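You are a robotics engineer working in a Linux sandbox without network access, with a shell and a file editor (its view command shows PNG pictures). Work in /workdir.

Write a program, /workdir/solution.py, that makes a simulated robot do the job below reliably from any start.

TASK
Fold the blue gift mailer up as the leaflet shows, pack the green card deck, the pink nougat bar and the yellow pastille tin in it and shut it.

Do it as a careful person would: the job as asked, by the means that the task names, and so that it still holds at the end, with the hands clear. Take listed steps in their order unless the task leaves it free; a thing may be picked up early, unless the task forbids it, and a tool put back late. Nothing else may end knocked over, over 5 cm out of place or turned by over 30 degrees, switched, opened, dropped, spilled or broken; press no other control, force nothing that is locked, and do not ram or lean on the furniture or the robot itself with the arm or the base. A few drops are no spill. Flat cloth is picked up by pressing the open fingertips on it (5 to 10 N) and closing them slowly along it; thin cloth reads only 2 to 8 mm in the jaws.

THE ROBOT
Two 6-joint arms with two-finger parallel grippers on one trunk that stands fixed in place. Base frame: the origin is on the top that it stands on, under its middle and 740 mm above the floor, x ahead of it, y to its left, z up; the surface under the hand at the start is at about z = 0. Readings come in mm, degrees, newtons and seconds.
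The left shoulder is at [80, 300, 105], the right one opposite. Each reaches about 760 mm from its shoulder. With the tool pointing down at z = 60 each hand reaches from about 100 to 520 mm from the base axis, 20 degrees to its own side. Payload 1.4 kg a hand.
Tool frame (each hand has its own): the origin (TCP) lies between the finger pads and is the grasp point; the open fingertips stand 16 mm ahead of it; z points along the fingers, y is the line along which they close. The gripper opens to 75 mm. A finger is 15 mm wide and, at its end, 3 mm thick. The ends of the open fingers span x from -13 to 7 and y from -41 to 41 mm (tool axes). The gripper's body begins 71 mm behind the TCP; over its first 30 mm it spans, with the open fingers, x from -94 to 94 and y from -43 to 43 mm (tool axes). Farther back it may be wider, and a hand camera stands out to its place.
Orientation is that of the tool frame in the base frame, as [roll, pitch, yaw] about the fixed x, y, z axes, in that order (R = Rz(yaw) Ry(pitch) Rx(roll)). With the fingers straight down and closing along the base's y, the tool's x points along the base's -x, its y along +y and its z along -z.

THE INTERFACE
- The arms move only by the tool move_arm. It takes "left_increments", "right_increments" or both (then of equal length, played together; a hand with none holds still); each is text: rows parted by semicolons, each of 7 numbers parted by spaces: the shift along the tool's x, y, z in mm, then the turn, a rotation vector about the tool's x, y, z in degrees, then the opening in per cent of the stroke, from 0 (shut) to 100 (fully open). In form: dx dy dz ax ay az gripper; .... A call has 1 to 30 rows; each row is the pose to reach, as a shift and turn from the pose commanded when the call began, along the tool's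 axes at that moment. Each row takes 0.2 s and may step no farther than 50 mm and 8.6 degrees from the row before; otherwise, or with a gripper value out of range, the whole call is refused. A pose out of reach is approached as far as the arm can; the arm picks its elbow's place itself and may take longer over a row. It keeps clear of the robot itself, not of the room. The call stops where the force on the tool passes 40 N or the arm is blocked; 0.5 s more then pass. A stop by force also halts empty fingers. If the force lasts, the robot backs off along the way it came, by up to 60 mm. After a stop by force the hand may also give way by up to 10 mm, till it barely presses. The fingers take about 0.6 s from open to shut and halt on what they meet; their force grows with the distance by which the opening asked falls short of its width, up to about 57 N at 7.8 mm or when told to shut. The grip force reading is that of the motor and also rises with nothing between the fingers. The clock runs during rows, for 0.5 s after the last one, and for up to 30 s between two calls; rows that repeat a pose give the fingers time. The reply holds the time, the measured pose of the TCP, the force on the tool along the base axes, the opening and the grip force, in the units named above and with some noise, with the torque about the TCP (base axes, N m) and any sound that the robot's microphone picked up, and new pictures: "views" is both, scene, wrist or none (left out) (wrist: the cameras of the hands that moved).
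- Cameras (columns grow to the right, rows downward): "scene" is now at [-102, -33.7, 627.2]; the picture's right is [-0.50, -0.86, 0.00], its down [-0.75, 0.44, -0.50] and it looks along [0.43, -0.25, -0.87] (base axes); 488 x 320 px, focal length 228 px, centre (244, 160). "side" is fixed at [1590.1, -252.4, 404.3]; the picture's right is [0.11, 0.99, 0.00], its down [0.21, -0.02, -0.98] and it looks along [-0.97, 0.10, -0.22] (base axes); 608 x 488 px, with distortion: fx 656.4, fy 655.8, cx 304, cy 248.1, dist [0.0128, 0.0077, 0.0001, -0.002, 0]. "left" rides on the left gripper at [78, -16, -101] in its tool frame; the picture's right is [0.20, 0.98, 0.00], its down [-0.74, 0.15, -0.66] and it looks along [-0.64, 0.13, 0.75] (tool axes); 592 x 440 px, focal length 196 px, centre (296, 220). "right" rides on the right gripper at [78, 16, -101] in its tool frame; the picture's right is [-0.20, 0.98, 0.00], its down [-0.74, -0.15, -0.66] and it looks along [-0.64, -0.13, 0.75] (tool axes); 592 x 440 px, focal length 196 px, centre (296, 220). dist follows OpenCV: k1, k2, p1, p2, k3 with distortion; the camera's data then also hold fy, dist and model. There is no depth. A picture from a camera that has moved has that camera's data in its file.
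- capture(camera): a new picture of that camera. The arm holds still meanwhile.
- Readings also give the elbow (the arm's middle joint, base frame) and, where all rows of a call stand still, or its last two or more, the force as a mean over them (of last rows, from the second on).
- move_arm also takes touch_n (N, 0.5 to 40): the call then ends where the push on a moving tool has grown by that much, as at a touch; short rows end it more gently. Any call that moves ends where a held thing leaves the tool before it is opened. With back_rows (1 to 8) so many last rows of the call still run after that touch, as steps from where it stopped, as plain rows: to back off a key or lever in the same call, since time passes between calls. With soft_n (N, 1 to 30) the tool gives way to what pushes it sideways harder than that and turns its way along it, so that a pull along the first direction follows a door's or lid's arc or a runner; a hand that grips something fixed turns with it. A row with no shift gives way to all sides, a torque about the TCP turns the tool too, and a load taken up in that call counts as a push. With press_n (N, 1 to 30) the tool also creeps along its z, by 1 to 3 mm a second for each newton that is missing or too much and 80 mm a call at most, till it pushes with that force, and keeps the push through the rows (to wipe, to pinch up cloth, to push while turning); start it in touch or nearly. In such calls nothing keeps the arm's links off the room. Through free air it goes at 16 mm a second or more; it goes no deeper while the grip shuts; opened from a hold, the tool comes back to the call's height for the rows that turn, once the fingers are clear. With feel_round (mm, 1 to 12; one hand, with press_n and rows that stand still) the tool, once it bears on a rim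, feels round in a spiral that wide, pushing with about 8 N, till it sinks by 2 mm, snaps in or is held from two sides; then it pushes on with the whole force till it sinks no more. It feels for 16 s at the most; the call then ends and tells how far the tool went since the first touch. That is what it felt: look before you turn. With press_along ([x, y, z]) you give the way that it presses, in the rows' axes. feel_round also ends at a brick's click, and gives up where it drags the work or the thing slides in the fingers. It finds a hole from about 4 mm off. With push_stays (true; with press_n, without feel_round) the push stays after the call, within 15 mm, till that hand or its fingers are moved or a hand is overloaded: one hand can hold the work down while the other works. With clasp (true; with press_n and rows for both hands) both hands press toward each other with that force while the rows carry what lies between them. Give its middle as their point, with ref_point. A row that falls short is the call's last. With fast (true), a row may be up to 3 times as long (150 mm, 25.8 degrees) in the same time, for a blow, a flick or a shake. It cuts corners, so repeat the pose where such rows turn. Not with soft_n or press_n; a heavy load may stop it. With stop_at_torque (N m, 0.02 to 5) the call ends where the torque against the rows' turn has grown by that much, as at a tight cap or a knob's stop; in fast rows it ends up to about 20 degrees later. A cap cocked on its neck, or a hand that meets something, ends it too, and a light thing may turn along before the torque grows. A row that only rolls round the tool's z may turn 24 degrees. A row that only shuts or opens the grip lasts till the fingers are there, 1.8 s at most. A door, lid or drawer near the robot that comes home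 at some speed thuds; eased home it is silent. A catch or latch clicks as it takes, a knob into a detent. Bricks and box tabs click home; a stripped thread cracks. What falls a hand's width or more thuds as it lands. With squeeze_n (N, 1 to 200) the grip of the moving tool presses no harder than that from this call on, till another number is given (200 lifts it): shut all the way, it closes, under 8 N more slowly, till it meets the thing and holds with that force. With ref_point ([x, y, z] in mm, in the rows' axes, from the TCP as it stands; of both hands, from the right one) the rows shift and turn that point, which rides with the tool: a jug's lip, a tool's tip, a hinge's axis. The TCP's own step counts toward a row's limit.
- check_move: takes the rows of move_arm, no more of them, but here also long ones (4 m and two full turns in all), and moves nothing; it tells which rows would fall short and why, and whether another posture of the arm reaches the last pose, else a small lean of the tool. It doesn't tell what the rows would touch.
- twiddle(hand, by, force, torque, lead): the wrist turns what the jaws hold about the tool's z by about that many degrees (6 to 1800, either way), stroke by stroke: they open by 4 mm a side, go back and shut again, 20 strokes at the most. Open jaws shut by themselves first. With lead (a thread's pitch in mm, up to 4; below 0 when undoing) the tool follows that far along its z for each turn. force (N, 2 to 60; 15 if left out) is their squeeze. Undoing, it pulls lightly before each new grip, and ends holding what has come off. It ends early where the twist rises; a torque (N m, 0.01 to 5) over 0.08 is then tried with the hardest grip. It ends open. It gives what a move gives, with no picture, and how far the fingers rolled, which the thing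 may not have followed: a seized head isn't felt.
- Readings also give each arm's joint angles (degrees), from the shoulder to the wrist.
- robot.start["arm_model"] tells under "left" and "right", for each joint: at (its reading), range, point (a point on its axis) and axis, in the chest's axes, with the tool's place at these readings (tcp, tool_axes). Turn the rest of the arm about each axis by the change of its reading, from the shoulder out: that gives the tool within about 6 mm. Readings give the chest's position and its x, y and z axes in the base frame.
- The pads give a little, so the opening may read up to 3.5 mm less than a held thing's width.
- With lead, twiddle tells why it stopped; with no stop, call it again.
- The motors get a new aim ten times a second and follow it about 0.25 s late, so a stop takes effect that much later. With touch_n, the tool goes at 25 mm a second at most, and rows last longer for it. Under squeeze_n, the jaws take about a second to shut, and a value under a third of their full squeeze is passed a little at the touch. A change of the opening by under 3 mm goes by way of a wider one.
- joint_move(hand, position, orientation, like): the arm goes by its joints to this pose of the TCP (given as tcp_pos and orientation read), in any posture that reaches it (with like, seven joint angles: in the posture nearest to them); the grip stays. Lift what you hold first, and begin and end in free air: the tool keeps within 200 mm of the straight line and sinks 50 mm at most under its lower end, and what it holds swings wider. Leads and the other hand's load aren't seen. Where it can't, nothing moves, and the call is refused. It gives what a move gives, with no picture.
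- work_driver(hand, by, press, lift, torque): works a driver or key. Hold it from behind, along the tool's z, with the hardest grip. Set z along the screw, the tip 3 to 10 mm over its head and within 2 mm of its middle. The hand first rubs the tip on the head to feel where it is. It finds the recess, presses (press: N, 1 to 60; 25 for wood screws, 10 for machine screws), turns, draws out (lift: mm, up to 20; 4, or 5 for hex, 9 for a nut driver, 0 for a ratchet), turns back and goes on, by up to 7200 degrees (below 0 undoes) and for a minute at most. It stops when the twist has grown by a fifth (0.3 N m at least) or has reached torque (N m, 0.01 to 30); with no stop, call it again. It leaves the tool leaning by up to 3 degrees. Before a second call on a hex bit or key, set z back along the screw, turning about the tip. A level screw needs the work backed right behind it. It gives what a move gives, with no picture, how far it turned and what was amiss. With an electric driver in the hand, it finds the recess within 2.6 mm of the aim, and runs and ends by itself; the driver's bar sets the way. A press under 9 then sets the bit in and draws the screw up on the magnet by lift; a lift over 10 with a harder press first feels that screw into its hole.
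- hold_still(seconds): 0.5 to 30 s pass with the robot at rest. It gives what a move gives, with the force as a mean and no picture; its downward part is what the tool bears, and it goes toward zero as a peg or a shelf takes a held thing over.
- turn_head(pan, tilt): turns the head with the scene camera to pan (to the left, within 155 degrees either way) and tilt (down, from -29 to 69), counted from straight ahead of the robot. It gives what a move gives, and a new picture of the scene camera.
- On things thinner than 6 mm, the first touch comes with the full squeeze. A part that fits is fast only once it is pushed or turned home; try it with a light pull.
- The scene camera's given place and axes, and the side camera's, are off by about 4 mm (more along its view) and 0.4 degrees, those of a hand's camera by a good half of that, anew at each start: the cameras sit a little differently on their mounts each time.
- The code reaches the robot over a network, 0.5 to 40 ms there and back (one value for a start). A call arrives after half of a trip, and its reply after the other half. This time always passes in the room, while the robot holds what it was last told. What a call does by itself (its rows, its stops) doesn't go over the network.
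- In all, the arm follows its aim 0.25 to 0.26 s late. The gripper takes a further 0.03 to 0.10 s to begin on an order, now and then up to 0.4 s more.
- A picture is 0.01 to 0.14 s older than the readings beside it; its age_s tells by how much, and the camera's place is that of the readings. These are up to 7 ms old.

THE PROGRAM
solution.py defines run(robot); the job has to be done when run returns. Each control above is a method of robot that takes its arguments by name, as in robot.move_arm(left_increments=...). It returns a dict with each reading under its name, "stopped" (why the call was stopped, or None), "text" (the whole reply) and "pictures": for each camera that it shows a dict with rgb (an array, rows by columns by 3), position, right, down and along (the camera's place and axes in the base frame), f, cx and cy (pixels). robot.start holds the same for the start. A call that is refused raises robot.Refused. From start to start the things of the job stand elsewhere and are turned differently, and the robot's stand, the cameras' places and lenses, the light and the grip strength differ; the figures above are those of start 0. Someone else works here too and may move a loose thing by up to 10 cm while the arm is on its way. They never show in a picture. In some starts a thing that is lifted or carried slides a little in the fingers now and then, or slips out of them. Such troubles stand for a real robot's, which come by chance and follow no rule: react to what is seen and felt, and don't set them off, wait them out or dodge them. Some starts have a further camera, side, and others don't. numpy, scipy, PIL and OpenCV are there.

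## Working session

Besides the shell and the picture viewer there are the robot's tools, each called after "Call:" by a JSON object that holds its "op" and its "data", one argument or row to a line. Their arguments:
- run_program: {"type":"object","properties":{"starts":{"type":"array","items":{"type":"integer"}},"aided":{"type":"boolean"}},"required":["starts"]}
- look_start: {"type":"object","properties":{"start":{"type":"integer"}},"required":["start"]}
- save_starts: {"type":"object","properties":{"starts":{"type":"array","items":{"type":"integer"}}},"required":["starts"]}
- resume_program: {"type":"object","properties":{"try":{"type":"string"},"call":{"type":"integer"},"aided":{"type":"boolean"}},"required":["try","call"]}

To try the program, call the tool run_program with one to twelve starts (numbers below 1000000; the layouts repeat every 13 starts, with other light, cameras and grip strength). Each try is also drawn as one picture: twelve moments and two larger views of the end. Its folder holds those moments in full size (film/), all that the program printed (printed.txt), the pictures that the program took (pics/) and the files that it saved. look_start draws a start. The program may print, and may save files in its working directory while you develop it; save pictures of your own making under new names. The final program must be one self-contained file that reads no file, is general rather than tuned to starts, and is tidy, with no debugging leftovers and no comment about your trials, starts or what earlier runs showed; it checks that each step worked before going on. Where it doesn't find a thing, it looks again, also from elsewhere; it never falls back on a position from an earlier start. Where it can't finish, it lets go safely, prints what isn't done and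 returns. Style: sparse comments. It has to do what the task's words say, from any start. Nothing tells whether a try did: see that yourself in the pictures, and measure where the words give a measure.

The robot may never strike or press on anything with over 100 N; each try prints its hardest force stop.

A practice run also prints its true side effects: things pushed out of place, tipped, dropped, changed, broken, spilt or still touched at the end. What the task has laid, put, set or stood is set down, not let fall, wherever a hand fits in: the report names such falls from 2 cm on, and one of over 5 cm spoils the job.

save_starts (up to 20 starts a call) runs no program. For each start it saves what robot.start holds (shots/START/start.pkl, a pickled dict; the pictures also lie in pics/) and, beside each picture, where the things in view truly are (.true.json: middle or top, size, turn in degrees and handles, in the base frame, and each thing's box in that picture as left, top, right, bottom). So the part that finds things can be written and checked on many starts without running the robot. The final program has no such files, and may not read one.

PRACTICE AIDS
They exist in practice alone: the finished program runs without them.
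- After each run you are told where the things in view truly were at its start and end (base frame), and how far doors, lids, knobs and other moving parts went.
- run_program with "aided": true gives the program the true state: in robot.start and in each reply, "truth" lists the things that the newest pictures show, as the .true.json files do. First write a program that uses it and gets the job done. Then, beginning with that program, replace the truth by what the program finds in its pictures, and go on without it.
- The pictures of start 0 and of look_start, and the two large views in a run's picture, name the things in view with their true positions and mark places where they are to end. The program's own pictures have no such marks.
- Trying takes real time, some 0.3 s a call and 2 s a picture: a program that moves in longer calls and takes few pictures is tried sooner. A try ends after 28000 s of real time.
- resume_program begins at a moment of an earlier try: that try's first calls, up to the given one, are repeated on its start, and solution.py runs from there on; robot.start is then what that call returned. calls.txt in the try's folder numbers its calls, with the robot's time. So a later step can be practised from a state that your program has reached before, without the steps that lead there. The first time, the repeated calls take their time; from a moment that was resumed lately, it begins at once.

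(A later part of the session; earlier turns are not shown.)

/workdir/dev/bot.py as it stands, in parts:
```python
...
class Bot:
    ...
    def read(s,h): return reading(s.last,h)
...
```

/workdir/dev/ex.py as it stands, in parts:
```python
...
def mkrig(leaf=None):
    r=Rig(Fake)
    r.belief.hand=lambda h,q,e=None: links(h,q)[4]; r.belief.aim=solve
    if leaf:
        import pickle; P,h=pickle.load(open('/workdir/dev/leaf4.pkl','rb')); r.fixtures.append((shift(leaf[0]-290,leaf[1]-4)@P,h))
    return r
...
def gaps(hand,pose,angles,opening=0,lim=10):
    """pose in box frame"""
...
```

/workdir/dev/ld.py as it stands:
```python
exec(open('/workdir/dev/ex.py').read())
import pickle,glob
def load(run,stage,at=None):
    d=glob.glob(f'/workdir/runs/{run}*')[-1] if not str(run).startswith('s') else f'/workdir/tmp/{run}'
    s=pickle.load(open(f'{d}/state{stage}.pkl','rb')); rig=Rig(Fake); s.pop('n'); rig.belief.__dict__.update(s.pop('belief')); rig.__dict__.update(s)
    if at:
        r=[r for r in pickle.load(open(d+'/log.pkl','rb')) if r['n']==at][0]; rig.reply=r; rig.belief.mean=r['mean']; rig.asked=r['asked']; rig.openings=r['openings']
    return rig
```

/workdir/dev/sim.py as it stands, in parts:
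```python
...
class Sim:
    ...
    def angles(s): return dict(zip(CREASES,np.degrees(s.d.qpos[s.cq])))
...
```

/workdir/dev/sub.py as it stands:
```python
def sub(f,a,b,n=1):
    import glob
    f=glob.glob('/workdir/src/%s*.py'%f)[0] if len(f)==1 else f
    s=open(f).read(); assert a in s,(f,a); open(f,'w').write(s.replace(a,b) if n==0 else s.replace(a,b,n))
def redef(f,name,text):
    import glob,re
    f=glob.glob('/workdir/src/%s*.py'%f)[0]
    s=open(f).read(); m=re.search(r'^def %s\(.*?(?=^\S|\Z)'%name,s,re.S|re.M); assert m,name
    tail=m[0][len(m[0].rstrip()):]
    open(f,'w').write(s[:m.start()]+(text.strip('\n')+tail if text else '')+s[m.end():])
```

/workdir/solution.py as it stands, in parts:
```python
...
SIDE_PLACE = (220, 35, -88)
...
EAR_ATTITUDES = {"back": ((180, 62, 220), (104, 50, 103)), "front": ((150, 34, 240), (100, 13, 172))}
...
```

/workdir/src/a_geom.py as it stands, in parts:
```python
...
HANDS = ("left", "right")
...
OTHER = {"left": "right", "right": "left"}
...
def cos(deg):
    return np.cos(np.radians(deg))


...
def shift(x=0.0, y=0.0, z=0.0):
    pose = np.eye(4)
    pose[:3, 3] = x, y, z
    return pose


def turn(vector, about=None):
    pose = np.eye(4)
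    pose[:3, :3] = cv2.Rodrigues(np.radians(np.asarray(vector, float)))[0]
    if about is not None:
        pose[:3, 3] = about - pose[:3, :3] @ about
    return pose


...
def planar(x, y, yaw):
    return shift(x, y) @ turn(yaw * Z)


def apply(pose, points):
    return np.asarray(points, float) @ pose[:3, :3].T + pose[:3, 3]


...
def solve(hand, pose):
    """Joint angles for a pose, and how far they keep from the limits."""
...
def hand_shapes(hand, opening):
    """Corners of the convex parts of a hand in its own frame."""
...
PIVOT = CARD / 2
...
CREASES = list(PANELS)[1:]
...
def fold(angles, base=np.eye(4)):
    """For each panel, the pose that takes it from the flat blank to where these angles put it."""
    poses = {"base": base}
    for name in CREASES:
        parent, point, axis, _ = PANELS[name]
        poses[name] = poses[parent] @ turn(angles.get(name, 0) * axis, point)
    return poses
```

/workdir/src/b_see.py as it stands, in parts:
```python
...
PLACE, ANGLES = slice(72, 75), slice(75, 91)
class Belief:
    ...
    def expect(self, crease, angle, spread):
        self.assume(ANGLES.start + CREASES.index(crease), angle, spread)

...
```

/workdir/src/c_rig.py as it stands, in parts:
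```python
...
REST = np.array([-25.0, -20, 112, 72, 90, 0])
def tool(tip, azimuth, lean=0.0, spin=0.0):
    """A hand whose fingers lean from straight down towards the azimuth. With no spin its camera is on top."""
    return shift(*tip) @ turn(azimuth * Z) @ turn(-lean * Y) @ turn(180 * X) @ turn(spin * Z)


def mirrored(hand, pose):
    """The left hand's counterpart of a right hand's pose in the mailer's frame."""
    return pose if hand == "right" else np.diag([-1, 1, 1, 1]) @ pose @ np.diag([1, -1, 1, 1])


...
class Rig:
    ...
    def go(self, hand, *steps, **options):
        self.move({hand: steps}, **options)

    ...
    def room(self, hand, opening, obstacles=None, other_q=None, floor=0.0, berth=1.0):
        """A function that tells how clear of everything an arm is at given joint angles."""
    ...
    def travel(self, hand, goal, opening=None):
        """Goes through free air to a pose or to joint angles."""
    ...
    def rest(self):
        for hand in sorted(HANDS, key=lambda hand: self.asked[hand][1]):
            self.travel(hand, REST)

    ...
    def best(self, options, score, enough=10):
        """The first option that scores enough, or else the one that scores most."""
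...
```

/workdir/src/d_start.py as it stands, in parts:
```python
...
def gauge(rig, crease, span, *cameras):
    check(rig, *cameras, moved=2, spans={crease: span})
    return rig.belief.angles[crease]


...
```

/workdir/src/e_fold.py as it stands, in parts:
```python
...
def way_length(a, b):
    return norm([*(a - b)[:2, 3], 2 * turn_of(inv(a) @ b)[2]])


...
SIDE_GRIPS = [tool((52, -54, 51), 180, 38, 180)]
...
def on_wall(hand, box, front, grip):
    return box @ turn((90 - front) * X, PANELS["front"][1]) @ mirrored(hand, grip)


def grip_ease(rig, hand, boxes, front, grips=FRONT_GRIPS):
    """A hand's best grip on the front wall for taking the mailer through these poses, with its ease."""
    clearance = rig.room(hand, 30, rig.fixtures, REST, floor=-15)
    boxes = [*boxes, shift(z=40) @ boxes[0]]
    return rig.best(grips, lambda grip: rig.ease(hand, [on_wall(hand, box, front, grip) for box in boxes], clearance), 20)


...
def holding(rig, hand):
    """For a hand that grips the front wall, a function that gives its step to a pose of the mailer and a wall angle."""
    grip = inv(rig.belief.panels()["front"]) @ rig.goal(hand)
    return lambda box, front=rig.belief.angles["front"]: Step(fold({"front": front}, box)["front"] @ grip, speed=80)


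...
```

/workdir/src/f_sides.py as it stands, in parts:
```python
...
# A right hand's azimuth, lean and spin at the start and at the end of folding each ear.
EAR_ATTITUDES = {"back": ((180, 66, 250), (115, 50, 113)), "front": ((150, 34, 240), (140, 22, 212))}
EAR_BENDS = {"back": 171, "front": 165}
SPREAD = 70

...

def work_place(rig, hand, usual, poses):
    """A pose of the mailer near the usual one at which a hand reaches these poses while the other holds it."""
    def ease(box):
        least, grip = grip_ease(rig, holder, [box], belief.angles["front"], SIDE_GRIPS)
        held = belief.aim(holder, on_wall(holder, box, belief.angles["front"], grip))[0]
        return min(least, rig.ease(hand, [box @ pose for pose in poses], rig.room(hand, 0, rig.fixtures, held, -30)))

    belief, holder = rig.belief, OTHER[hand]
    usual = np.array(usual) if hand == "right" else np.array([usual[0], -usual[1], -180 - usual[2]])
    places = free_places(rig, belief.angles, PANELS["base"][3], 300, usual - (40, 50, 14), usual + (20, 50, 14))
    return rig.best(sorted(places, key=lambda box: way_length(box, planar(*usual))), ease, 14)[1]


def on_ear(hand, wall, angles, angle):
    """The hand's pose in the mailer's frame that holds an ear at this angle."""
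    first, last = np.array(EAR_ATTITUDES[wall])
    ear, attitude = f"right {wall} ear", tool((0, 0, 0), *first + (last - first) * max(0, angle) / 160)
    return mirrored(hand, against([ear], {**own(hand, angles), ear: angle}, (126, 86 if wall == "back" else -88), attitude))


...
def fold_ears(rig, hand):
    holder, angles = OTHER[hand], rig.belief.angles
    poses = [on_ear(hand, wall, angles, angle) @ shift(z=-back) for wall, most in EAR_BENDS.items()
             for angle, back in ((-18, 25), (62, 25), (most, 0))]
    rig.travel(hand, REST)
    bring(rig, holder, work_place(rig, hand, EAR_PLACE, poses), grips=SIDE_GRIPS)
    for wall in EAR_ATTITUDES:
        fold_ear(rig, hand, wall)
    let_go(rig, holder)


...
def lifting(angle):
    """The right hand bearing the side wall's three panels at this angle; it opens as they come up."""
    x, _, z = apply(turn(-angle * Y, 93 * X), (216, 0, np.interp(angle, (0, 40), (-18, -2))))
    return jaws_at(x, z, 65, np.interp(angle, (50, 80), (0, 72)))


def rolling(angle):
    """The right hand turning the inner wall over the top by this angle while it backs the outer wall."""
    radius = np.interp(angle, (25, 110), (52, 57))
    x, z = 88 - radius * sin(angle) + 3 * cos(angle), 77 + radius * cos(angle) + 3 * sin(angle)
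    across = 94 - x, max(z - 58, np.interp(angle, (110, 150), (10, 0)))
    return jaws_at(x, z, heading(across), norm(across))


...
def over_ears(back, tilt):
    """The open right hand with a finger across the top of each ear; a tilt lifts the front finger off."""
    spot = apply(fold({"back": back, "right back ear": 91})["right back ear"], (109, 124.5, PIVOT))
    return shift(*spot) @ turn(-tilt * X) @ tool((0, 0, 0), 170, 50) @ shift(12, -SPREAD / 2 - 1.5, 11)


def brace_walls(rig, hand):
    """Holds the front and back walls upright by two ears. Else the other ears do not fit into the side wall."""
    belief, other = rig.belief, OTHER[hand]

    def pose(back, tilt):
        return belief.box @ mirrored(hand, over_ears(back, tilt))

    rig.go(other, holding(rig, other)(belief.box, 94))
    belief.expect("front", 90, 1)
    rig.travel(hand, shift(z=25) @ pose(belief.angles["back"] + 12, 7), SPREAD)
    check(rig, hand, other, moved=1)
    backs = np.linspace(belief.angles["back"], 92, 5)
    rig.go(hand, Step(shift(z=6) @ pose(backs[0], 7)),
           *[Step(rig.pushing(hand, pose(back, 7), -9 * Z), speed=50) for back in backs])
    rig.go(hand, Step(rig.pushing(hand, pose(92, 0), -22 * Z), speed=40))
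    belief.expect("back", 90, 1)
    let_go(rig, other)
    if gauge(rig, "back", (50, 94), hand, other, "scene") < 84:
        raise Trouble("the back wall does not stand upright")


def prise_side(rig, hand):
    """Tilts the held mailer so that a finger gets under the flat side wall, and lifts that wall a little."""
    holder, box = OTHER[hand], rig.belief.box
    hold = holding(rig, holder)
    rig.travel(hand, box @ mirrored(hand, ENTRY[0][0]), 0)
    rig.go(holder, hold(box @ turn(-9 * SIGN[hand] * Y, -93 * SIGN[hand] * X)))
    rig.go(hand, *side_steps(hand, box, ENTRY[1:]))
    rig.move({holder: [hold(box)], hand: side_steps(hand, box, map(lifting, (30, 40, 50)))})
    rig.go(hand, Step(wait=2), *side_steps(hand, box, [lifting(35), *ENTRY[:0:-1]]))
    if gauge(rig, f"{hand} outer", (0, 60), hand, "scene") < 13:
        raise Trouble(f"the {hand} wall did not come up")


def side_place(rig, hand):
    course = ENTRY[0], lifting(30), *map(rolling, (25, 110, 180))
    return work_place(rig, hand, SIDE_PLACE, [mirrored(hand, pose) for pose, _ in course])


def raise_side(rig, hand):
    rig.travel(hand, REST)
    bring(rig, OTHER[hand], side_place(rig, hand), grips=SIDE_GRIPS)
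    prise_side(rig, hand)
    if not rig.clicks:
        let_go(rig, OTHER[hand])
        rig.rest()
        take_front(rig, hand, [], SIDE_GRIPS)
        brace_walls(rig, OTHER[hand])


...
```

```bash
cd /workdir; cat > tmp/q.py <<'E'
exec(open('/workdir/dev/ld.py').read())
rig=mkrig()
def oe(back,tilt,lean,skew,S=70):
    spot = apply(fold({"back": back, "right back ear": 91})["right back ear"], (109, 124.5, PIVOT))
    return shift(*spot)@turn(-tilt*X)@tool((0,0,0),180,lean,180)@turn(skew*X)
for lean in (35,50,65):
  for skew in (-20,-10,0,10,20):
    S=70*cos(skew)
    P=oe(91,0,lean,skew); sy=np.sign(P[1,1]); 
    # rear finger is at tool y = sy*S/2 ; front contact depth
    d=inv(P)[:3,:3]@np.array([0,-73,0]); depth=10+max(0,d[2])
    P=P@shift(-5,-sy*(S/2+1.5),depth)
    A={'front':91,'back':91,'lid':10,**{f'{h} {w} ear':91 for h in HANDS for w in EAR_ATTITUDES}}
    print(lean,skew,P[:3,3],int(depth),[int(rig.ease('left',[planar(*p)@mirrored('left',P)])) for p in((230,25,-80),(230,0,-88),(237,24,-86),(210,40,-100))],gaps('right',P,A,S))
E
python tmp/q.py; grep -n "click\|tab" dev/sim.py | cut -c1-260; ./so 042 5 6 400
```

```text
35 -20 [ 73.5 -10.5  57.2] 34 [74, 67, 62, 38] {'fin-front': 8, 'fin-back': 5, 'fin-lid': -6, 'heel-lid': -6, 'palm-lid': -17, 'wrist-lid': -1, 'palm-tuck': -14, 'wrist-tuck': -7, 'fin-rfe': -2, 'fin-rbe': -2, 'fin-rw': -5, 'heel-rw': -8, 'palm-rw': -17, 'wrist-rw': -7, 'brk-rw': 10}
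35 -10 [76.3 -5.6 61.3] 22 [83, 85, 80, 57] {'fin-front': 9, 'fin-back': 10, 'fin-lid': -7, 'heel-lid': -6, 'palm-lid': -16, 'wrist-lid': 7, 'heel-tuck': 8, 'palm-tuck': -16, 'wrist-tuck': -1, 'fin-rfe': -2, 'fin-rbe': -2, 'fin-rw': -7, 'heel-rw': -8, 'palm-rw': -17, 'wrist-rw': 1}
35 0 [79.8 -2.7 66.3] 10 [74, 85, 81, 74] {'fin-front': 9, 'fin-lid': -5, 'heel-lid': -8, 'palm-lid': -9, 'heel-tuck': -2, 'palm-tuck': -12, 'wrist-tuck': 9, 'fin-rfe': -2, 'fin-rbe': -2, 'fin-rw': -5, 'heel-rw': -11, 'palm-rw': -8}
35 10 [76.3  0.1 61.3] 10 [64, 72, 68, 70] {'fin-front': 5, 'fin-lid': -2, 'heel-lid': -10, 'palm-lid': 3, 'heel-tuck': -7, 'palm-tuck': 1, 'fin-rfe': -2, 'fin-rbe': -2, 'fin-rw': 0, 'heel-rw': -7, 'palm-rw': 5}
35 20 [73.4  4.9 57.2] 10 [57, 62, 58, 55] {'fin-front': 0, 'fin-lid': 5, 'heel-lid': 0, 'heel-tuck': 0, 'palm-tuck': 9, 'fin-rfe': -2, 'fin-rbe': -2, 'fin-rw': 6, 'heel-rw': 4}
50 -20 [ 70.3 -10.5  61.9] 34 [73, 71, 70, 34] {'fin-front': 8, 'fin-back': 5, 'fin-lid': -6, 'heel-lid': -5, 'palm-lid': -14, 'heel-tuck': 10, 'palm-tuck': -12, 'fin-rfe': -2, 'fin-rbe': -2, 'fin-rw': -5, 'heel-rw': -7, 'palm-rw': -17, 'wrist-rw': -9}
50 -10 [74.1 -5.6 65.1] 22 [63, 77, 75, 57] {'fin-front': 9, 'fin-back': 10, 'fin-lid': -8, 'heel-lid': -4, 'palm-lid': -4, 'heel-tuck': 5, 'palm-tuck': -8, 'fin-rfe': -2, 'fin-rbe': -2, 'fin-rw': -8, 'heel-rw': -9, 'palm-rw': -17, 'wrist-rw': 0}
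50 0 [78.8 -2.7 69.1] 10 [51, 63, 61, 75] {'fin-front': 9, 'fin-lid': -2, 'heel-lid': -4, 'palm-lid': 7, 'heel-tuck': -2, 'palm-tuck': -1, 'fin-rfe': -2, 'fin-rbe': -1, 'fin-rw': -7, 'heel-rw': -11, 'palm-rw': -6}
50 10 [74.1  0.1 65.1] 10 [41, 49, 47, 56] {'fin-front': 5, 'fin-lid': 0, 'heel-lid': -7, 'palm-lid': 8, 'heel-tuck': -6, 'palm-tuck': -1, 'fin-rfe': -2, 'fin-rbe': -1, 'fin-rw': -2, 'heel-rw': -9, 'palm-rw': 5}
50 20 [70.2  4.9 61.9] 10 [34, 40, 36, 39] {'fin-front': 0, 'fin-lid': 4, 'heel-lid': 0, 'heel-tuck': -1, 'palm-tuck': 8, 'fin-rfe': -2, 'fin-rbe': -1, 'fin-rw': 4, 'heel-rw': 1}
65 -20 [ 68.4 -10.5  67.3] 34 [44, 43, 42, 2] {'fin-front': 8, 'fin-back': 5, 'fin-lid': -7, 'heel-lid': -2, 'palm-lid': 8, 'heel-tuck': 8, 'palm-tuck': 8, 'fin-rfe': -2, 'fin-rbe': -2, 'fin-rw': -7, 'heel-rw': -9, 'palm-rw': -17, 'wrist-rw': -5}
65 -10 [73.  -5.6 69.4] 22 [42, 52, 48, 30] {'fin-front': 9, 'fin-back': 10, 'fin-lid': -2, 'heel-lid': 8, 'fin-rfe': -2, 'fin-rbe': -2, 'fin-rw': -8, 'heel-rw': -10, 'palm-rw': -16, 'wrist-rw': 4}
65 0 [78.5 -2.7 72. ] 10 [24, 40, 41, 46] {'fin-front': 9, 'fin-lid': 6, 'fin-rfe': -2, 'fin-rbe': -1, 'fin-rw': -6, 'heel-rw': -11, 'palm-rw': -4}
65 10 [73.   0.1 69.4] 10 [-1, 25, 24, 43] {'fin-front': 5, 'fin-lid': 8, 'fin-rfe': -2, 'fin-rbe': -1, 'fin-rw': -2, 'heel-rw': -7, 'palm-rw': 6}
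65 20 [68.4  4.9 67.2] 10 [-13, 16, 12, 15] {'fin-front': 0, 'fin-lid': 9, 'fin-rfe': -2, 'fin-rbe': -1, 'fin-rw': 4, 'heel-rw': 2}
20:    if k in TABLE: x,y=TABLE[k]; T['table']=[x-310,y+530,90]
21:    else: x,a=EDGE[k]; T['table']=[*apply(planar(x,0,a),[60,-310,0])[:2],a]; T['mailer leaflet']=[*apply(planar(30,-165,a),[-210,-96,0])[:2],a+180]
32:        W=geom('world',apply(planar(*L['table']),cuboid((-530,530),(-310,310),(-30,0))),(165,163,156),'none','tablev')
33:        W+=f'<geom name="table#" type="box" size=".53 .31 .015" pos="{fmt([L["table"][0]/1000,L["table"][1]/1000,-.015])}" euler="0 0 {np.radians(L["table"][2])}" contype="8" conaffinity="7" friction="{mut}"/>'
55:                for y in(-29,29): x+=geom(n,cuboid(np.array([243,246])*SIGN[n.split()[0]],(y-10,y+10),(0,3)),(230,230,230),'none','tab',1e-6)
90:            if not s.lock[h] and abs(abs(p[0])-86.4)<2.5 and p[2]<6.5: s.lock[h]=True; s.sound.append('a click')
 fit 218 slr 0.94 box [239.6 20.5 -85.6] err [0.6 4.5 1.4] z2 t0 F 91/89 B 60/61 lfe 87/84 lbe 86/85 rfe 90/87 rbe 90/82 ro 91/64 rt 90/44 ri 90/64
 m 219 t400 l d[1 -2 -2] F[0 1 -1] o33.7 | 239 16 2 -87 0 F77 ro62
== done 7 call 219 t400 cpu1
ALL DONE
end t399.5 {} box [239.6 20.5 -85.6] err [0.6 4.5 1.4] z2 t0 F 91/77 B 60/61 lfe 87/84 lbe 86/85 rfe 90/86 rbe 90/82 ro 91/62 rt 90/44 ri 90/63
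items ([424.0, 365.0, 8.0], 120.0, 0) ([229.0, -412.0, 8.0], 85.0, 0) ([73.0, -467.0, 8.0], 0.0, 0)
```

```bash
cd /workdir; cat dev/trace.py | cut -c1-330; python - <<'E'
import pickle,glob
exec(open('/workdir/dev/ld.py').read())
st=pickle.load(open(glob.glob('/workdir/runs/042*/state6.pkl')[0],'rb')); print(dict(zip(CREASES,np.round(st['belief']['mean'][ANGLES]).tolist())))
E
```

```text
# ================= development tracing (not part of the final program)
import pickle, time, traceback, os, functools
np.set_printoptions(precision=1, suppress=True, linewidth=220)
DEV = dict(out=None, truth={}, n=0, log=[], depth=0, ims=[], dir='.', first=0, last=99, state=None)
def say(*a): print(' ' * DEV['depth'] + ' '.join(map(str, a)), file=DEV['out'], flush=True)
def short(n): return ''.join(w[0] for w in n.split()) if ' ' in n else n[0].upper()
TRUE_NAMES = {'front wall': 'front', 'back wall': 'back', 'tuck flap': 'tuck', 'lid tuck': 'tuck'}
for _s in HANDS: TRUE_NAMES.update({f'{_s} outer wall': f'{_s} outer', f'{_s} wall top': f'{_s} top', f'{_s} inner wall': f'{_s} inner', f'front {_s} ear': f'{_s} front ear', f'back {_s} ear': f'{_s} back ear', f'{_s} lid wing': f'{_s} wing', f'lid {_s} wing': f'{_s} wing'})
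def true_line(rig):
    T, B = DEV['truth'], rig.belief; b = T.get('base'); o = []
    if b and 'centre' in b: o.append('box %s err %s z%.0f t%s' % (B.mean[PLACE], np.r_[B.mean[PLACE][:2] - b['centre'][:2], wrap(B.mean[PLACE][2] - b['yaw'])], b['centre'][2], b.get('tilt')))
    if (type(rig.robot).__name__ == 'Sim'): o[-1:] = ['box %s t%s' % (B.mean[PLACE], b['tilt'])] + ['%s%s' % (h[0], (inv(B.box) @ rig.pose(h) - inv(planar(*b['centre'][:2], b['yaw'])) @ rig.robot.body(h + 'tip'))[:3, 3]) for h in HANDS if rig.asked[h][0] > 0]
    for c in CREASES:
        t = T.get(c, {}).get('now', np.nan)
        if abs(t) > 2 or abs(B.angles[c]) > 2: o.append('%s %.0f/%.0f' % (short(c), B.angles[c], t))
    return ' '.join(o)
_call, _fit = Rig.call, Belief.fit
def call(self, control, **k):
    v = _call(self, control, **k); r = self.reply; DEV['n'] += 1; DEV['rig'] = self
    for t in r.get('truth') or []:
        n = t['name'].replace('blue gift mailer', '').strip() or 'base'; DEV['truth'][TRUE_NAMES.get(n, n)] = t
    odd = {a: b for a, b in r.items() if 'reach' in a or a == 'sound' or a == 'stopped' and b}
    if odd: say('!!', DEV['n'], *[a[:5] + ' ' + str(b).replace('the arm would ', '') for a, b in odd.items()])
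    if control == 'move_arm' and DEV.get('moves'):
        T = DEV['truth']; b = T.get('base', {}); old = DEV.setdefault('old', {}); ch = ['%s%.0f' % (short(c), T[c]['now']) for c in CREASES if 'now' in T.get(c, {}) and abs(T[c]['now'] - old.get(c, 0)) > 1.5 and not old.update({c: T[c]['now']})]
        say('m', DEV['n'], 't%.0f' % r['clock'], *['%s d%s F%s o%.1f' % (h[0], (self.pose(h) - self.goal(h))[:3, 3].round().astype(int), self.force(h).round().astype(int), self.width(h)) for h in HANDS if h + '_increments' in k or DEV['moves'] > 1], '|', *['%.0f' % x for x in (*b.get('centre', ()), b.get('yaw', 0), b.get('tilt')
    if not (type(self.robot).__name__ == 'Sim'): DEV['log'].append(dict(r, n=DEV['n'], mean=self.belief.mean.copy(), cov=self.belief.cov.copy() if v else None, asked=dict(self.asked), openings=dict(self.openings), more=dict(items=dict(self.items), loads=dict(self.loads), packed=list(self.packed)), pictures={a.name: r['pictures']
    return v
def fit(self, views):
    m = _fit(self, views); say('fit', DEV['n'], ''.join(v.name[0] for v in views), '%.2f' % m, true_line(DEV['rig']))
    for v in views:
        im = v.rgb[..., ::-1].astype(np.uint8).copy(); im[cv2.morphologyEx(v.hidden, cv2.MORPH_GRADIENT, np.ones((2, 2))) > 0] = (0, 255, 255); px, n, *_ = self.contour(v)
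        if len(px):
            for p, f in zip(px, self.edge_offsets(v, px, n, np.full(len(px), 2.5))[1]): cv2.circle(im, tuple(np.round(p).astype(int)), 1, (0, 255, 0) if f else (0, 0, 255), -1)
        cv2.imwrite('%s/ov_%03d_%s.jpg' % (DEV['dir'], DEV['n'], v.name[0]), im if v.name == 'scene' else im[::-1, ::-1])
    return m
Rig.call, Belief.fit = call, fit
def brief(a):
    if isinstance(a, np.ndarray) and a.shape == (4, 4): return str(np.r_[a[:3, 3], heading(a[:, 0])].round())
    if isinstance(a, list) and len(a) > 5: return '..'
    if isinstance(a, (list, tuple)): return '(' + ','.join(map(brief, a[:3])) + ')'
    return '%.1f' % a if isinstance(a, float) else str(a)[:30]
def traced(f):
    @functools.wraps(f)
    def g(rig, *a, **k):
        say('>', f.__name__, *map(brief, a), 'call', DEV['n'], 't%.0f' % rig.reply['clock']); DEV['depth'] += 1
        try: r = f(rig, *a, **k)
        finally: DEV['depth'] -= 1
        if r is not None and not callable(r): say('<', f.__name__, brief(r))
        if (type(rig.robot).__name__ == 'Sim'):
            h = {k: round(v) for k, v in rig.robot.hits.items() if v > 1}; rig.robot.hits.clear()
            if h: say('  hits', h)
        return r
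    return g
for _n, _f in list(globals().items()):
    if type(_f).__name__ == 'function' and _f.__code__.co_varnames[:1] == ('rig',) and _n not in ('true_line', 'check', 'holds', 'inside_table', 'fixture_gap', 'note_items', 'slide_way', 'clear_area', 'locate_blank', 'best_stroke', 'set_aside', 'let_go', 'pin_down', 'holding', 'free_places', 'take_front', 'behind_wing', 'behind_
def run(robot):
    DEV['out'] = DEV['out'] or open(DEV['dir'] + '/out.txt', 'w'); rig = DEV['rig'] = Rig(robot)
    if DEV['state']:
        s = pickle.loads(DEV['state']); DEV['n'] = s.pop('n'); rig.belief.__dict__.update(s.pop('belief')); rig.__dict__.update(s)
    try:
        for i, (name, stage) in enumerate(STAGES):
            if not DEV['first'] <= i <= DEV['last']: continue
            t = time.process_time(); say('==', i, name); stage(rig)
            say('== done', i, 'call', DEV['n'], 't%.0f' % rig.reply['clock'], 'cpu%.0f' % (time.process_time() - t))
            s = {k: v for k, v in rig.__dict__.items() if k not in ('robot', 'reply')}; s.update(belief=rig.belief.__dict__, n=DEV['n']); pickle.dump(s, open(f"{DEV['dir']}/state{i + 1}.pkl", 'wb'))
            if (type(robot).__name__ == 'Sim'): pickle.dump(robot.__dict__, open(f"{DEV['dir']}/sim{i + 1}.pkl", 'wb'))
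        say('ALL DONE')
    except Exception as e: say('FAILED', [f'{f.name}:{f.lineno}' for f in traceback.extract_tb(e.__traceback__) if f.name != 'g'], repr(e)); print('failed')
    finally:
        say('end', 't%.1f' % rig.reply['clock'], {k: round(v) for k, v in vars(robot).get('hits', {}).items() if v > 1}, true_line(rig)); say('items', *[(t.get('centre'), t.get('yaw'), t.get('tilt')) for k, t in DEV['truth'].items() if k in ITEMS])
        if DEV['log']: pickle.dump(DEV['log'], open('log.pkl', 'wb'))
{'front': 76.0, 'back': 57.0, 'lid': -0.0, 'tuck': 0.0, 'left front ear': 88.0, 'left back ear': 87.0, 'left wing': 1.0, 'left outer': 0.0, 'left top': 0.0, 'left inner': 0.0, 'right front ear': 88.0, 'right back ear': 88.0, 'right wing': 1.0, 'right outer': 0.0, 'right top': 0.0, 'right inner': 0.0}
```

```bash
cd /workdir; cat > tmp/e.py <<'E'
exec(open('/workdir/dev/sub.py').read())
sub('f','SPREAD = 70','SPREAD = 58')
sub('f','''    return shift(*spot) @ turn(-tilt * X) @ tool((0, 0, 0), 170, 50) @ shift(12, -SPREAD / 2 - 1.5, 11)''',
'''    return turn(-tilt * X, spot) @ tool(spot, 180, 58, 180) @ turn(16 * X) @ shift(-5, SPREAD / 2 + 1.5, 11)''')
E
python tmp/e.py; cat > tmp/q.py <<'E'
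exec(open('/workdir/dev/ld.py').read())
rig=mkrig()
for b,t in ((58,7),(70,7),(92,7),(91,0)):
    A={'front':91,'back':b,**{f'{h} {w} ear':91 for h in HANDS for w in EAR_ATTITUDES}}; P=over_ears(b,t); o=[]
    for p in((230,25,-80),(230,0,-88),(237,24,-86),(225,40,-90)):
        box=planar(*p); held=solve('right',on_wall('right',box,91,SIDE_GRIPS[0]))[0]
        o.append((int(rig.ease('left',[box@mirrored('left',P)])),int(rig.ease('left',[box@mirrored('left',P)],rig.room('left',SPREAD,rig.fixtures,held,-30))),int(grip_ease(rig,'right',[box],91,SIDE_GRIPS)[0])))
    print(b,t,P[:3,3],o,'z%d'%apply(P,np.vstack(hand_shapes('right',70)))[:,2].min(),gaps('right',P,A,SPREAD))
box=planar(232,20,-86); held=solve('left',box@mirrored('left',P))[0]; rig.openings['left']=SPREAD
print([int(rig.ease('right',[box@rolling(a)[0]],rig.room('right',rolling(a)[1],rig.fixtures,held,-30))) for a in range(30,181,15)])
A={'front':76,'back':62}; box=planar(228,45,-96); held=solve('left',on_wall('left',box,76,SIDE_GRIPS[0]))[0]; rig.openings['left']=0; room=rig.room('right',0,rig.fixtures,held,-30)
R=[]
for e in itertools.product(range(95,150,8),range(34,70,8),range(85,150,10)):
    EAR_ATTITUDES['back']=((180,66,250),e)
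    try: ease=min(rig.ease('right',[box@on_ear('right','back',A,a)@shift(z=-b)],room) for a,b in((62,25),(110,0),(171,0)))
    except ValueError: continue
    if ease>6:
        g={}
        for a in (110,140,171):
            for k,v in gaps('right',on_ear('right','back',A,a),{**A,'right back ear':a},lim=14).items():
                if k!='fin-rbe': g[k]=min(v,g.get(k,99))
        R.append((min(ease/2,*g.values(),99),int(ease),e,g))
for r in sorted(R,key=lambda r:-r[0])[:6]: print(r)
E
python tmp/q.py
```

```text
58 7 [70.9 48.4 68.8] [(40, 40, 64), (52, 52, 61), (50, 50, 64), (52, 52, 64)] z42 {'fin-rbe': -2}
70 7 [70.9 33.5 71.7] [(38, 38, 64), (48, 48, 61), (46, 46, 64), (48, 48, 64)] z45 {'fin-rbe': -1}
92 7 [70.9  5.8 68.7] [(31, 20, 64), (40, 40, 61), (38, 38, 64), (39, 33, 64)] z42 {'fin-lid': 7, 'heel-lid': 7, 'heel-tuck': 8, 'fin-rfe': 4, 'fin-rbe': -1, 'fin-rw': 3, 'heel-rw': 0, 'palm-rw': 8}
91 0 [70.9  7.5 65.8] [(20, 9, 64), (32, 32, 61), (29, 26, 64), (29, 19, 64)] z31 {'fin-rfe': -2, 'fin-rbe': -1}
[50, 60, 71, 83, 87, 73, 73, 64, 58, 52, 49]
(6, 15, (95, 34, 135), {'cam-front': 12, 'cam-rfe': 9, 'fin-back': 6})
(6, 23, (95, 34, 145), {'cam-front': 7, 'cam-rfe': 9, 'fin-back': 6, 'fin-lid': 13})
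(6, 29, (103, 34, 145), {'cam-front': 13, 'cam-rfe': 6, 'fin-back': 6})
(6, 29, (111, 34, 145), {'cam-rfe': 9, 'fin-back': 6})
(5, 14, (103, 34, 125), {'cam-rfe': 11, 'fin-back': 5})
(5, 21, (103, 34, 135), {'cam-rfe': 9, 'fin-back': 5})
```

```bash
cd /workdir; sed -i 's/(115, 50, 113))/(105, 36, 140))/; s/^SIDE_PLACE = .*/SIDE_PLACE = (232, 20, -85)/' src/f_sides.py; time ./rs 3 4 9; ./so 3 4 70 190 | grep -v "fit .* [lr] 0"
```

```text
failed
== 4 fold the left ears in
> fold_ears left call 116 t205
 > work_place left (228,45,-96) .. call 117 t208
 < work_place [235. -52. 0. -86.]
 > bring right [235. -52. 0. -86.] call 117 t208
 fit 119 r 1.00 box [209.7 25.1 -81.2] t0 r[-1.9 -2.3 -0.2] F 73/73 B 72/70 L -2/-0 rw -2/0
 fit 123 sr 0.96 box [235.8 -51.2 -86.2] t0 r[-2.8 -0.2 -0.3] F 73/72 B 72/70
 hits {'Rfin-front': 9}
 > fold_ear left back call 123 t217
 fit 130 ls 0.93 box [235.6 -52. -86.1] t0 l[0.2 1.1 1.6] r[-3.2 0.3 -0.2] F 73/72 B 71/70 lbe 88/86
 hits {'Rfin-front': 11, 'Lfin-left back ear': 5}
 > fold_ear left front call 130 t235
 fit 137 ls 0.92 box [234.9 -51.5 -86.2] t0 l[0. 1.3 0.4] r[-2.4 1. -0.3] F 72/72 B 70/70 lfe 96/93 lbe 88/86
 hits {'Rfin-front': 11, 'Lfin-left front ear': 8}
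== done 4 call 138 t248 cpu8
== 5 fold the right ears in
> fold_ears right call 138 t248
 > work_place right (228,45,-96) .. call 139 t252
 < work_place [240. 27. 0. -107.]
 > bring left [240. 27. 0. -107.] call 139 t252
 fit 145 sl 0.98 box [238.6 25.5 -107.9] t1 l[4. -0.2 1. ] F 73/72 B 71/70 lfe 96/93 lbe 89/85
 hits {'Lfin-front': 18}
 > fold_ear right back call 145 t260
 fit 147 r 1.00 box [239.3 25.7 -107.7] t0 l[1.8 0.6 0.8] F 72/72 B 71/70 lfe 95/93 lbe 89/85
 fit 152 rs 0.95 box [240.9 26.6 -107.4] t0 l[1.7 -0.5 0.9] r[-0.7 1.9 0.3] F 72/72 B 71/71 lfe 94/92 lbe 87/85 rbe 84/85
 hits {'Lfin-front': 16, 'Rfin-right back ear': 6}
 > fold_ear right front call 152 t277
 !! 155 right row 2 q [82.3 -27.3 151.4 26.4 109.3 94.6] gap -10 other 90
 fit 158 rs 0.98 box [241.8 29.5 -107.5] t1 l[1.4 -1.2 0.8] r[-0.7 1.3 -0.5] F 71/72 B 71/70 lfe 94/92 lbe 86/85 rfe 52/45 rbe 84/85
 hits {'Lfin-front': 17, 'Rfin-right front ear': 28}
FAILED ['run:66', '<lambda>:10', 'fold_ears:63', 'fold_ear:53'] Trouble('the right front ear does not stay in')
end t283.7 {} box [241.8 29.5 -107.5] t1 l[1.4 -1.2 0.8] r[-0.7 1.3 -0.5] F 71/72 B 71/70 lfe 94/92 lbe 86/85 rfe 52/45 rbe 84/85
items ([423.8, 389.2, 8.0], -0.4, 0) ([229.0, -412.0, 8.0], 85.0, 0) ([37.3, -471.1, 8.0], -0.4, 0)
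real	0m16.516s
user	0m16.297s
sys	0m0.167s
```

```bash
cd /workdir; cat > tmp/q.py <<'E'
exec(open('/workdir/dev/ld.py').read())
rig=mkrig()
for F in (72,78):
  A={'front':F,'back':66}
  for p in [(228,45,-96),(240,27,-107),(235,52,-94),(245,50,-96),(245,40,-92)]:
    box=planar(*p); held=solve('left',on_wall('left',box,F,SIDE_GRIPS[0]))[0]; room=rig.room('right',0,rig.fixtures,held,-30)
    print(p,int(grip_ease(rig,'left',[box],F,SIDE_GRIPS)[0]),[[int(rig.ease('right',[box@on_ear('right',w,A,a)@shift(z=-b)],room)) for a,b in((-18,25),(-18,0),(10,0),(35,0),(62,25),(110,0),(m,0))] for w,m in EAR_BENDS.items()])
E
python tmp/q.py
```

```text
(228, 45, -96) 18 [[49, 46, 49, 32, 34, 60, 29], [34, 36, 24, 43, 70, 55, 17]]
(240, 27, -107) 31 [[42, 39, 25, 16, 12, 60, 29], [19, -7, 30, 40, 53, 43, 17]]
(235, 52, -94) 16 [[49, 46, 56, 40, 39, 60, 29], [36, 40, 28, 51, 73, 55, 17]]
(245, 50, -96) 18 [[50, 46, 56, 39, 39, 60, 29], [39, 35, 31, 53, 74, 55, 17]]
(245, 40, -92) 25 [[46, 46, 56, 48, 42, 60, 29], [23, 26, 20, 48, 73, 55, 17]]
(228, 45, -96) 29 [[49, 46, 49, 32, 34, 55, 21], [36, 36, 26, 44, 70, 51, 15]]
(240, 27, -107) 50 [[42, 39, 25, 16, 12, 55, 21], [23, 0, 31, 40, 56, 46, 15]]
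(235, 52, -94) 27 [[49, 46, 56, 40, 39, 55, 21], [38, 40, 31, 53, 73, 51, 15]]
(245, 50, -96) 33 [[50, 46, 56, 39, 39, 55, 21], [41, 38, 34, 55, 74, 51, 15]]
(245, 40, -92) 34 [[46, 46, 56, 48, 42, 55, 21], [27, 27, 24, 50, 73, 51, 15]]
```

```bash
cd /workdir; cat > tmp/e.py <<'E'
exec(open('/workdir/dev/sub.py').read())
sub('f','''    return rig.best(sorted(places, key=lambda box: way_length(box, planar(*usual))), ease, 14)[1]''',
'''    places.sort(key=lambda box: way_length(box, planar(*usual)))
    return rig.best(places, lambda box: ease(box) - way_length(box, places[0]) / 15, 12)[1]''')
sub('f','((-18, 25), (62, 25), (most, 0))','((-18, 25), (-18, 0), (15, 0), (62, 25), (most, 0))')
E
python tmp/e.py;  time ./rs 3 4 9; ./so 3 5 70 190 | grep -v "fit .* [lr] [01]"
```

```text
failed
== 5 fold the right ears in
> fold_ears right call 138 t248
 > work_place right (228,45,-96) .. call 139 t252
 < work_place [215. 22. 0. -104.]
 > bring left [215. 22. 0. -104.] call 139 t252
 fit 145 sl 0.99 box [214.2 20.7 -104.6] t1 l[3.2 -0.1 0.6] F 73/72 B 70/70 lfe 96/93 lbe 89/85
 hits {'Lfin-front': 16}
 > fold_ear right back call 145 t260
 fit 152 rs 0.97 box [216.8 21.2 -104.2] t0 l[2. -0.8 1. ] r[-0.7 2.3 0.3] F 72/71 B 71/71 lfe 94/93 lbe 87/85 rbe 84/84
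 hits {'Lfin-front': 12, 'Rfin-right back ear': 6}
 > fold_ear right front call 152 t277
 fit 159 rs 0.99 box [217. 21.6 -104.3] t0 l[2.2 -0.6 0.8] r[-0.3 2.7 -0.5] F 71/72 B 71/71 lfe 94/93 lbe 86/85 rfe 88/90 rbe 84/84
 hits {'Lfin-front': 16, 'Rfin-right front ear': 8}
 hits {'Lfin-front': 2}
== done 5 call 160 t291 cpu11
== 6 raise the right wall
> raise_side right call 160 t291
 > side_place right call 161 t293
 > work_place right (232,20,-85) ([268. -10. 32. -95.],[203. -10. 56. -95.],[81. -10. 92. -94.]) call 161 t293
 < work_place [231. 32. 0. -86.]
 < side_place [231. 32. 0. -86.]
 > bring left [231. 32. 0. -86.] call 161 t293
 fit 167 sl 0.99 box [231. 31.3 -85.8] t0 l[1.7 -0.8 1. ] F 71/71 B 71/70 lfe 94/93 lbe 87/85 rfe 88/90 rbe 84/84
 hits {'Lfin-front': 14}
 > prise_side right call 167 t299
 !! 169 left row 3 q [72.1 -50.4 162.6 19.8 92.6 -21.1] gap -8 other 359
FAILED ['run:66', '<lambda>:11', 'raise_side:142', 'prise_side:126', 'go:168', 'move:161'] Trouble('a move ended early: out of reach')
end t302.7 {'Lfin-front': 15} box [231. 31.3 -85.8] t6 l[0.2 1.3 1. ] F 71/71 B 71/70 lfe 94/93 lbe 87/85 lo 0/6 rfe 88/90 rbe 84/84
items ([423.8, 389.2, 8.0], -0.4, 0) ([229.0, -412.0, 8.0], 85.0, 0) ([37.3, -471.1, 8.0], -0.4, 0)
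real	0m21.157s
user	0m20.976s
sys	0m0.132s
```

```bash
cd /workdir; cat > tmp/e.py <<'E'
exec(open('/workdir/dev/sub.py').read())
sub('f','def work_place(rig, hand, usual, poses):','def work_place(rig, hand, usual, poses, later_ease=lambda box: np.inf):')
sub('f','''        return min(least, rig.ease(hand, [box @ pose for pose in poses], rig.room(hand, 0, rig.fixtures, held, -30)))''',
'''        room = rig.room(hand, 0, rig.fixtures, held, -30)
        return min(least, later_ease(box), rig.ease(hand, [box @ pose for pose in poses], room))''')
sub('f','''    hold = holding(rig, holder)
    rig.travel(hand, box @ mirrored(hand, ENTRY[0][0]), 0)
''','''    hold = hold_upright(rig, holder)
    rig.travel(hand, box @ mirrored(hand, ENTRY[0][0]), 0)
''')
sub('f','''    rig.go(other, holding(rig, other)(belief.box, 94))
    belief.expect("front", 90, 1)
''','''    hold_upright(rig, other)
''')
sub('f','''def brace_walls(''','''def hold_upright(rig, hand):
    rig.go(hand, holding(rig, hand)(rig.belief.box, 92))
    rig.belief.expect("front", 90, 2)
    return holding(rig, hand)


def brace_walls(''')
redef('f','side_place','''def side_place(rig, hand):
    def bracing_ease(box):
        return min(grip_ease(rig, hand, [box], rig.belief.angles["front"], SIDE_GRIPS)[0],
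                   rig.ease(OTHER[hand], [box @ mirrored(OTHER[hand], over_ears(92, 0))]))

    course = ENTRY[0], lifting(30), *map(rolling, (25, 110, 180))
    return work_place(rig, hand, SIDE_PLACE, [mirrored(hand, pose) for pose, _ in course], bracing_ease)
''')
sub('f','''        rig.rest()
        take_front''','''        rig.rest()
        gauge(rig, "front", (60, 92), "scene", *HANDS)
        take_front''')
E
python tmp/e.py;  time ./rs 3 6 9 moves=1; ./so 3 6 70 190 | grep -v "fit .* [lr] [01]" | grep -v '^ *m .* 0$'
```

```text
failed
 hits {'Lfin-front': 15}
 > prise_side right call 167 t299
 > hold_upright left call 167 t299
 m 168 t300 l d[1 -1 1] F[1 -1 3] o2.6 | 234 32 2 -86 0 F91
 hits {'Lfin-front': 11}
 m 170 t304 l d[1 -1 2] F[1 0 5] o2.7 | 234 33 16 -86 9 lo9
 m 171 t306 r d[0 0 -1] F[0 0 0] o0.0 | 234 33 16 -86 9
 m 172 t308 l d[2 -2 2] F[0 2 6] o2.7 r d[0 -1 -1] F[1 0 0] o0.0 | 235 32 2 -86 0 lo4 ro48 rt2 ri2
 m 173 t313 r d[0 1 0] F[0 0 0] o0.0 | 235 32 2 -86 0 ro23 rt-0 ri-0
 fit 175 rs 0.98 box [233.3 31.6 -85.7] t0 l[1.6 0.1 1.2] F 90/91 B 71/70 lfe 94/93 lbe 87/86 lo 0/4 rfe 88/90 rbe 84/84 ro 23/23
 hits {'Lfin-front': 10, 'Rfin-right inner': 4}
 m 176 t315 l d[0 0 -1] F[-1 1 2] o34.0 | 242 31 2 -88 0 F73
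 fit 181 slr 1.00 box [239.3 30.8 -87.9] t0 F 68/73 B 71/70 lfe 94/93 lbe 87/86 lo 0/4 rfe 88/90 rbe 84/84 ro 23/24
 hits {'Lfin-front': 1}
 m 184 t329 r d[1 1 2] F[1 1 0] o2.8 | 244 33 2 -88 0 F70
 > brace_walls left call 184 t329
 > hold_upright right call 184 t329
 m 185 t330 r d[3 2 2] F[0 -1 2] o2.8 | 245 33 2 -88 0 F91
 hits {'Rfin-front': 9}
 fit 188 lr 0.95 box [243.1 31.7 -87.5] t0 l[0. -0.2 1.1] r[-3.1 -0.1 -0.3] F 90/91 B 71/71 lfe 94/93 lbe 87/85 lo 0/3 rfe 88/90 rbe 84/84 ro 24/24
 m 189 t336 l d[4 -7 11] F[-2 -2 15] o57.9 | 242 34 2 -87 0 B86
 m 191 t339 r d[0 0 0] F[0 0 3] o34.0 | 241 34 2 -88 0 B88
 fit 194 lrs 0.94 box [240.2 32.9 -87.5] t0 l[0.7 -1.1 1. ] r[-2.6 -0.6 0.2] F 90/91 B 89/88 lfe 94/92 lbe 87/86 lo 0/4 rfe 88/90 rbe 84/84 ro 24/24
 hits {'Rfin-front': 12, 'Lfin-left back ear': 22, 'Lfin-left front ear': 20}
== done 6 call 194 t339 cpu7
== 7 roll the right wall
> roll_side right call 194 t339
 m 195 t344 r d[1 1 1] F[-1 1 1] o0.0 | 241 33 3 -88 1
 m 196 t348 r d[0 0 1] F[1 0 1] o72.0 | 242 32 4 -88 1 rbe90 ro86 rt4 ri3
 m 197 t349 r d[7 -2 5] F[-2 -14 9] o72.3 | 248 34 6 -84 3 lbe98 rw7 ro90 rt22
 m 198 t350 r d[3 0 3] F[-2 -9 4] o71.9 | 254 38 6 -80 3 B86 L-5 lbe102 rbe91 rw38 rt43 ri1
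 m 199 t351 r d[1 0 1] F[1 0 2] o70.7 | 255 39 5 -79 2 B83 L-2 lbe99 rw29 rt56 ri5
 m 200 t352 r d[-1 0 0] F[2 0 -1] o68.6 | 253 38 4 -80 2 lfe90 lbe94 rt64 ri13
 m 201 t354 r d[-2 0 0] F[-1 1 -1] o65.7 | 252 38 3 -81 1 B81 lbe91 ri27
 m 202 t355 r d[-1 -1 0] F[0 -3 1] o62.4 | 251 38 2 -82 0 L-0 lfe88 lbe88 rt66 ri42
 m 203 t356 r d[1 -1 1] F[-1 -2 0] o57.4 | 250 38 2 -82 0 ro88 ri55
 m 204 t356 r d[0 -1 1] F[1 1 2] o48.6 | 250 37 2 -82 0 B79 rt64 ri72
 m 205 t357 r d[1 -2 2] F[3 -2 4] o37.4 | 249 37 2 -82 0 lbe86 rbe93 ro90 rt59 ri93
 m 206 t358 r d[2 -1 6] F[0 -5 14] o24.6 | 249 36 1 -83 0 lfe86 lbe84 rbe91 rt49 ri115
 m 207 t359 r d[1 4 7] F[0 -4 22] o17.5 | 249 36 1 -83 0 ri120
 m 209 t363 r d[0 0 -1] F[-1 -2 0] o50.0 | 247 34 2 -84 0 rbe85 ro52 rt39 ri68
 fit 212 slr 0.57 box [243.3 37.8 -84.6] t0 l[5.4 0.4 1.2] r[4.7 4.3 -0.5] F 90/91 B 89/78 lfe 94/85 lbe 86/83 lo 0/3 rfe 88/90 rbe 84/85 rw 0/28 ro 90/52 rt 90/39 ri 90/68
 fit 212 slr 0.58 box [246.6 41.8 -83.8] t0 l[10. -0.4 1.2] r[8.7 1.5 -0.4] F 90/91 B 89/78 lfe 94/85 lbe 86/83 lo 0/3 rfe 88/90 rbe 84/85 rw 0/28 ro 90/52 rt 90/39 ri 90/68
 fit 212 slr 0.58 box [246.3 41.8 -83.9] t0 l[10.1 -0.3 1.2] r[8.8 1.6 -0.4] F 91/91 B 89/78 lfe 94/85 lbe 86/83 lo 0/3 rfe 88/90 rbe 84/85 rw 0/28 ro 90/52 rt 90/39 ri 90/68
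 m 213 t364 l d[0 0 -1] F[2 1 1] o58.0 | 246 41 2 -88 0 F73 B69 lfe90 ro50
 hits {'Lfin-left back ear': 17, 'Lfin-left front ear': 25, 'Rfin-right inner': 22, 'Rheel-right wing': 18, 'Rfin-right outer': 37, 'Rfin-front': 5, 'Rheel-front': 11, 'Rfin-right top': 2}
== done 7 call 213 t364 cpu5
== 8 raise the left wall
> raise_side left call 213 t364
 > side_place left call 214 t369
 > work_place left (232,20,-85) ([-268. -10. 32. -85.],[-203. -10. 56. -85.],[-81. -10. 92. -86.]) <function side_place.<locals>. call 214 t369
 < work_place [235. -25. 0. -97.]
 < side_place [235. -25. 0. -97.]
 > bring right [235. -25. 0. -97.] call 214 t369
 m 215 t373 r d[-1 -1 0] F[-1 1 0] o34.0 | 250 43 8 -87 7 ro59 rt41 ri70
 fit 217 rs 0.33 box [274.5 41.8 -81.7] t7 r[-11.7 -30.3 0.5] F 90/73 B 89/69 lfe 94/91 lbe 86/84 lo 0/4 rfe 89/90 rbe 83/85 rw 0/28 ro 90/59 rt 90/41 ri 90/70
 fit 217 rs 0.34 box [289.1 42.2 -79.3] t7 r[-17.7 -47.3 0.4] F 90/73 B 89/69 lfe 94/91 lbe 86/84 lo 0/4 rfe 89/90 rbe 83/85 rw 0/28 ro 88/59 rt 90/41 ri 90/70
FAILED ['run:66', '<lambda>:13', 'raise_side:151', 'bring:237', 'take_front:158', 'check:65'] Trouble('the mailer is not as it should be')
end t372.5 {'Rfin-right inner': 1} box [243.3 37.8 -84.6] t7 r[-8.3 3.5 0.5] F 90/73 B 89/69 lfe 94/91 lbe 86/84 lo 0/4 rfe 88/90 rbe 84/85 rw 0/28 ro 90/59 rt 90/41 ri 90/70
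items ([423.8, 389.2, 8.0], -0.4, 0) ([229.0, -412.0, 8.0], 85.0, 0) ([37.3, -471.1, 8.1], -0.4, 0)
real	0m15.850s
user	0m15.682s
sys	0m0.151s
```

```bash
cd /workdir; cat > tmp/q.py <<'E'
exec(open('/workdir/dev/ld.py').read())
rig=mkrig()
A={'front':91,'back':91,**{f'{h} {w} ear':91 for h in HANDS for w in EAR_ATTITUDES}}
for yt,s65,s0 in ((-18,16,22),(-18,20,21),(-24,14,18),(-24,17,18)):
  def jaws_at(x, z, lean, opening):
    return tool((x, yt, z), 180, lean, -90) @ turn(-np.interp(lean,(0,65),(s0,s65)) * Y) @ shift(y=-opening / 2), opening
  C=[ENTRY[0],ENTRY[1],lifting(30),lifting(70),*map(rolling,(30,60,90,120,150,180))]
  print(yt,s65,s0,[min([(v,k) for k,v in gaps('right',P,A,o,30).items() if k.split('-')[1] in('front','back','lid','tuck','rw')],default='') for P,o in C[3:]], 'z%d'%apply(ENTRY[1][0],np.vstack(hand_shapes('right',0)))[:,2].min())
  for p in ((232,20,-85),(240,30,-88),(245,30,-80),(260,30,-85)): print('   ',p,[int(rig.ease('right',[planar(*p)@P],rig.room('right',o,rig.fixtures,REST,-30))) for P,o in C])
E
python tmp/q.py
```

```text
-18 16 22 ['', (7, 'heel-rw'), (3, 'palm-rw'), (3, 'heel-tuck'), (6, 'heel-lid'), (7, 'fin-front'), (4, 'heel-front')] z11
    (232, 20, -85) [30, 28, -25, 14, 29, 59, 87, 72, 57, 49]
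    (240, 30, -88) [17, 15, -25, 27, 26, 60, 85, 71, 58, 49]
    (245, 30, -80) [26, 38, 33, 37, 44, 71, 87, 73, 58, 49]
    (260, 30, -85) [35, 43, 22, 38, 39, 69, 87, 73, 58, 49]
-18 20 21 ['', (12, 'heel-rw'), (7, 'palm-rw'), (4, 'heel-lid'), (5, 'heel-lid'), (5, 'heel-lid'), (5, 'heel-front')] z11
    (232, 20, -85) [30, 28, -33, 17, 22, 56, 87, 73, 58, 49]
    (240, 30, -88) [17, 15, -28, 27, 20, 57, 84, 72, 58, 49]
    (245, 30, -80) [26, 38, 25, 35, 37, 67, 87, 73, 58, 49]
    (260, 30, -85) [35, 43, 15, 38, 32, 65, 87, 73, 58, 49]
-24 14 18 ['', (7, 'heel-rw'), (3, 'palm-rw'), (4, 'heel-lid'), (5, 'heel-lid'), (6, 'fin-front'), (2, 'heel-front')] z11
    (232, 20, -85) [30, 28, -32, 10, 30, 61, 87, 73, 58, 49]
    (240, 30, -88) [17, 15, -33, 24, 27, 62, 87, 73, 58, 49]
    (245, 30, -80) [26, 38, 32, 33, 46, 73, 87, 73, 58, 49]
    (260, 30, -85) [35, 43, 20, 34, 41, 71, 87, 73, 58, 49]
-24 17 18 ['', (11, 'heel-rw'), (6, 'palm-rw'), (5, 'heel-lid'), (6, 'heel-lid'), (6, 'fin-front'), (2, 'heel-front')] z11
    (232, 20, -85) [30, 28, -39, 12, 25, 58, 87, 73, 58, 49]
    (240, 30, -88) [17, 15, -36, 27, 23, 59, 86, 73, 58, 49]
    (245, 30, -80) [26, 38, 25, 31, 40, 70, 87, 73, 58, 49]
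    (260, 30, -85) [35, 43, 14, 33, 35, 68, 87, 73, 58, 49]
```

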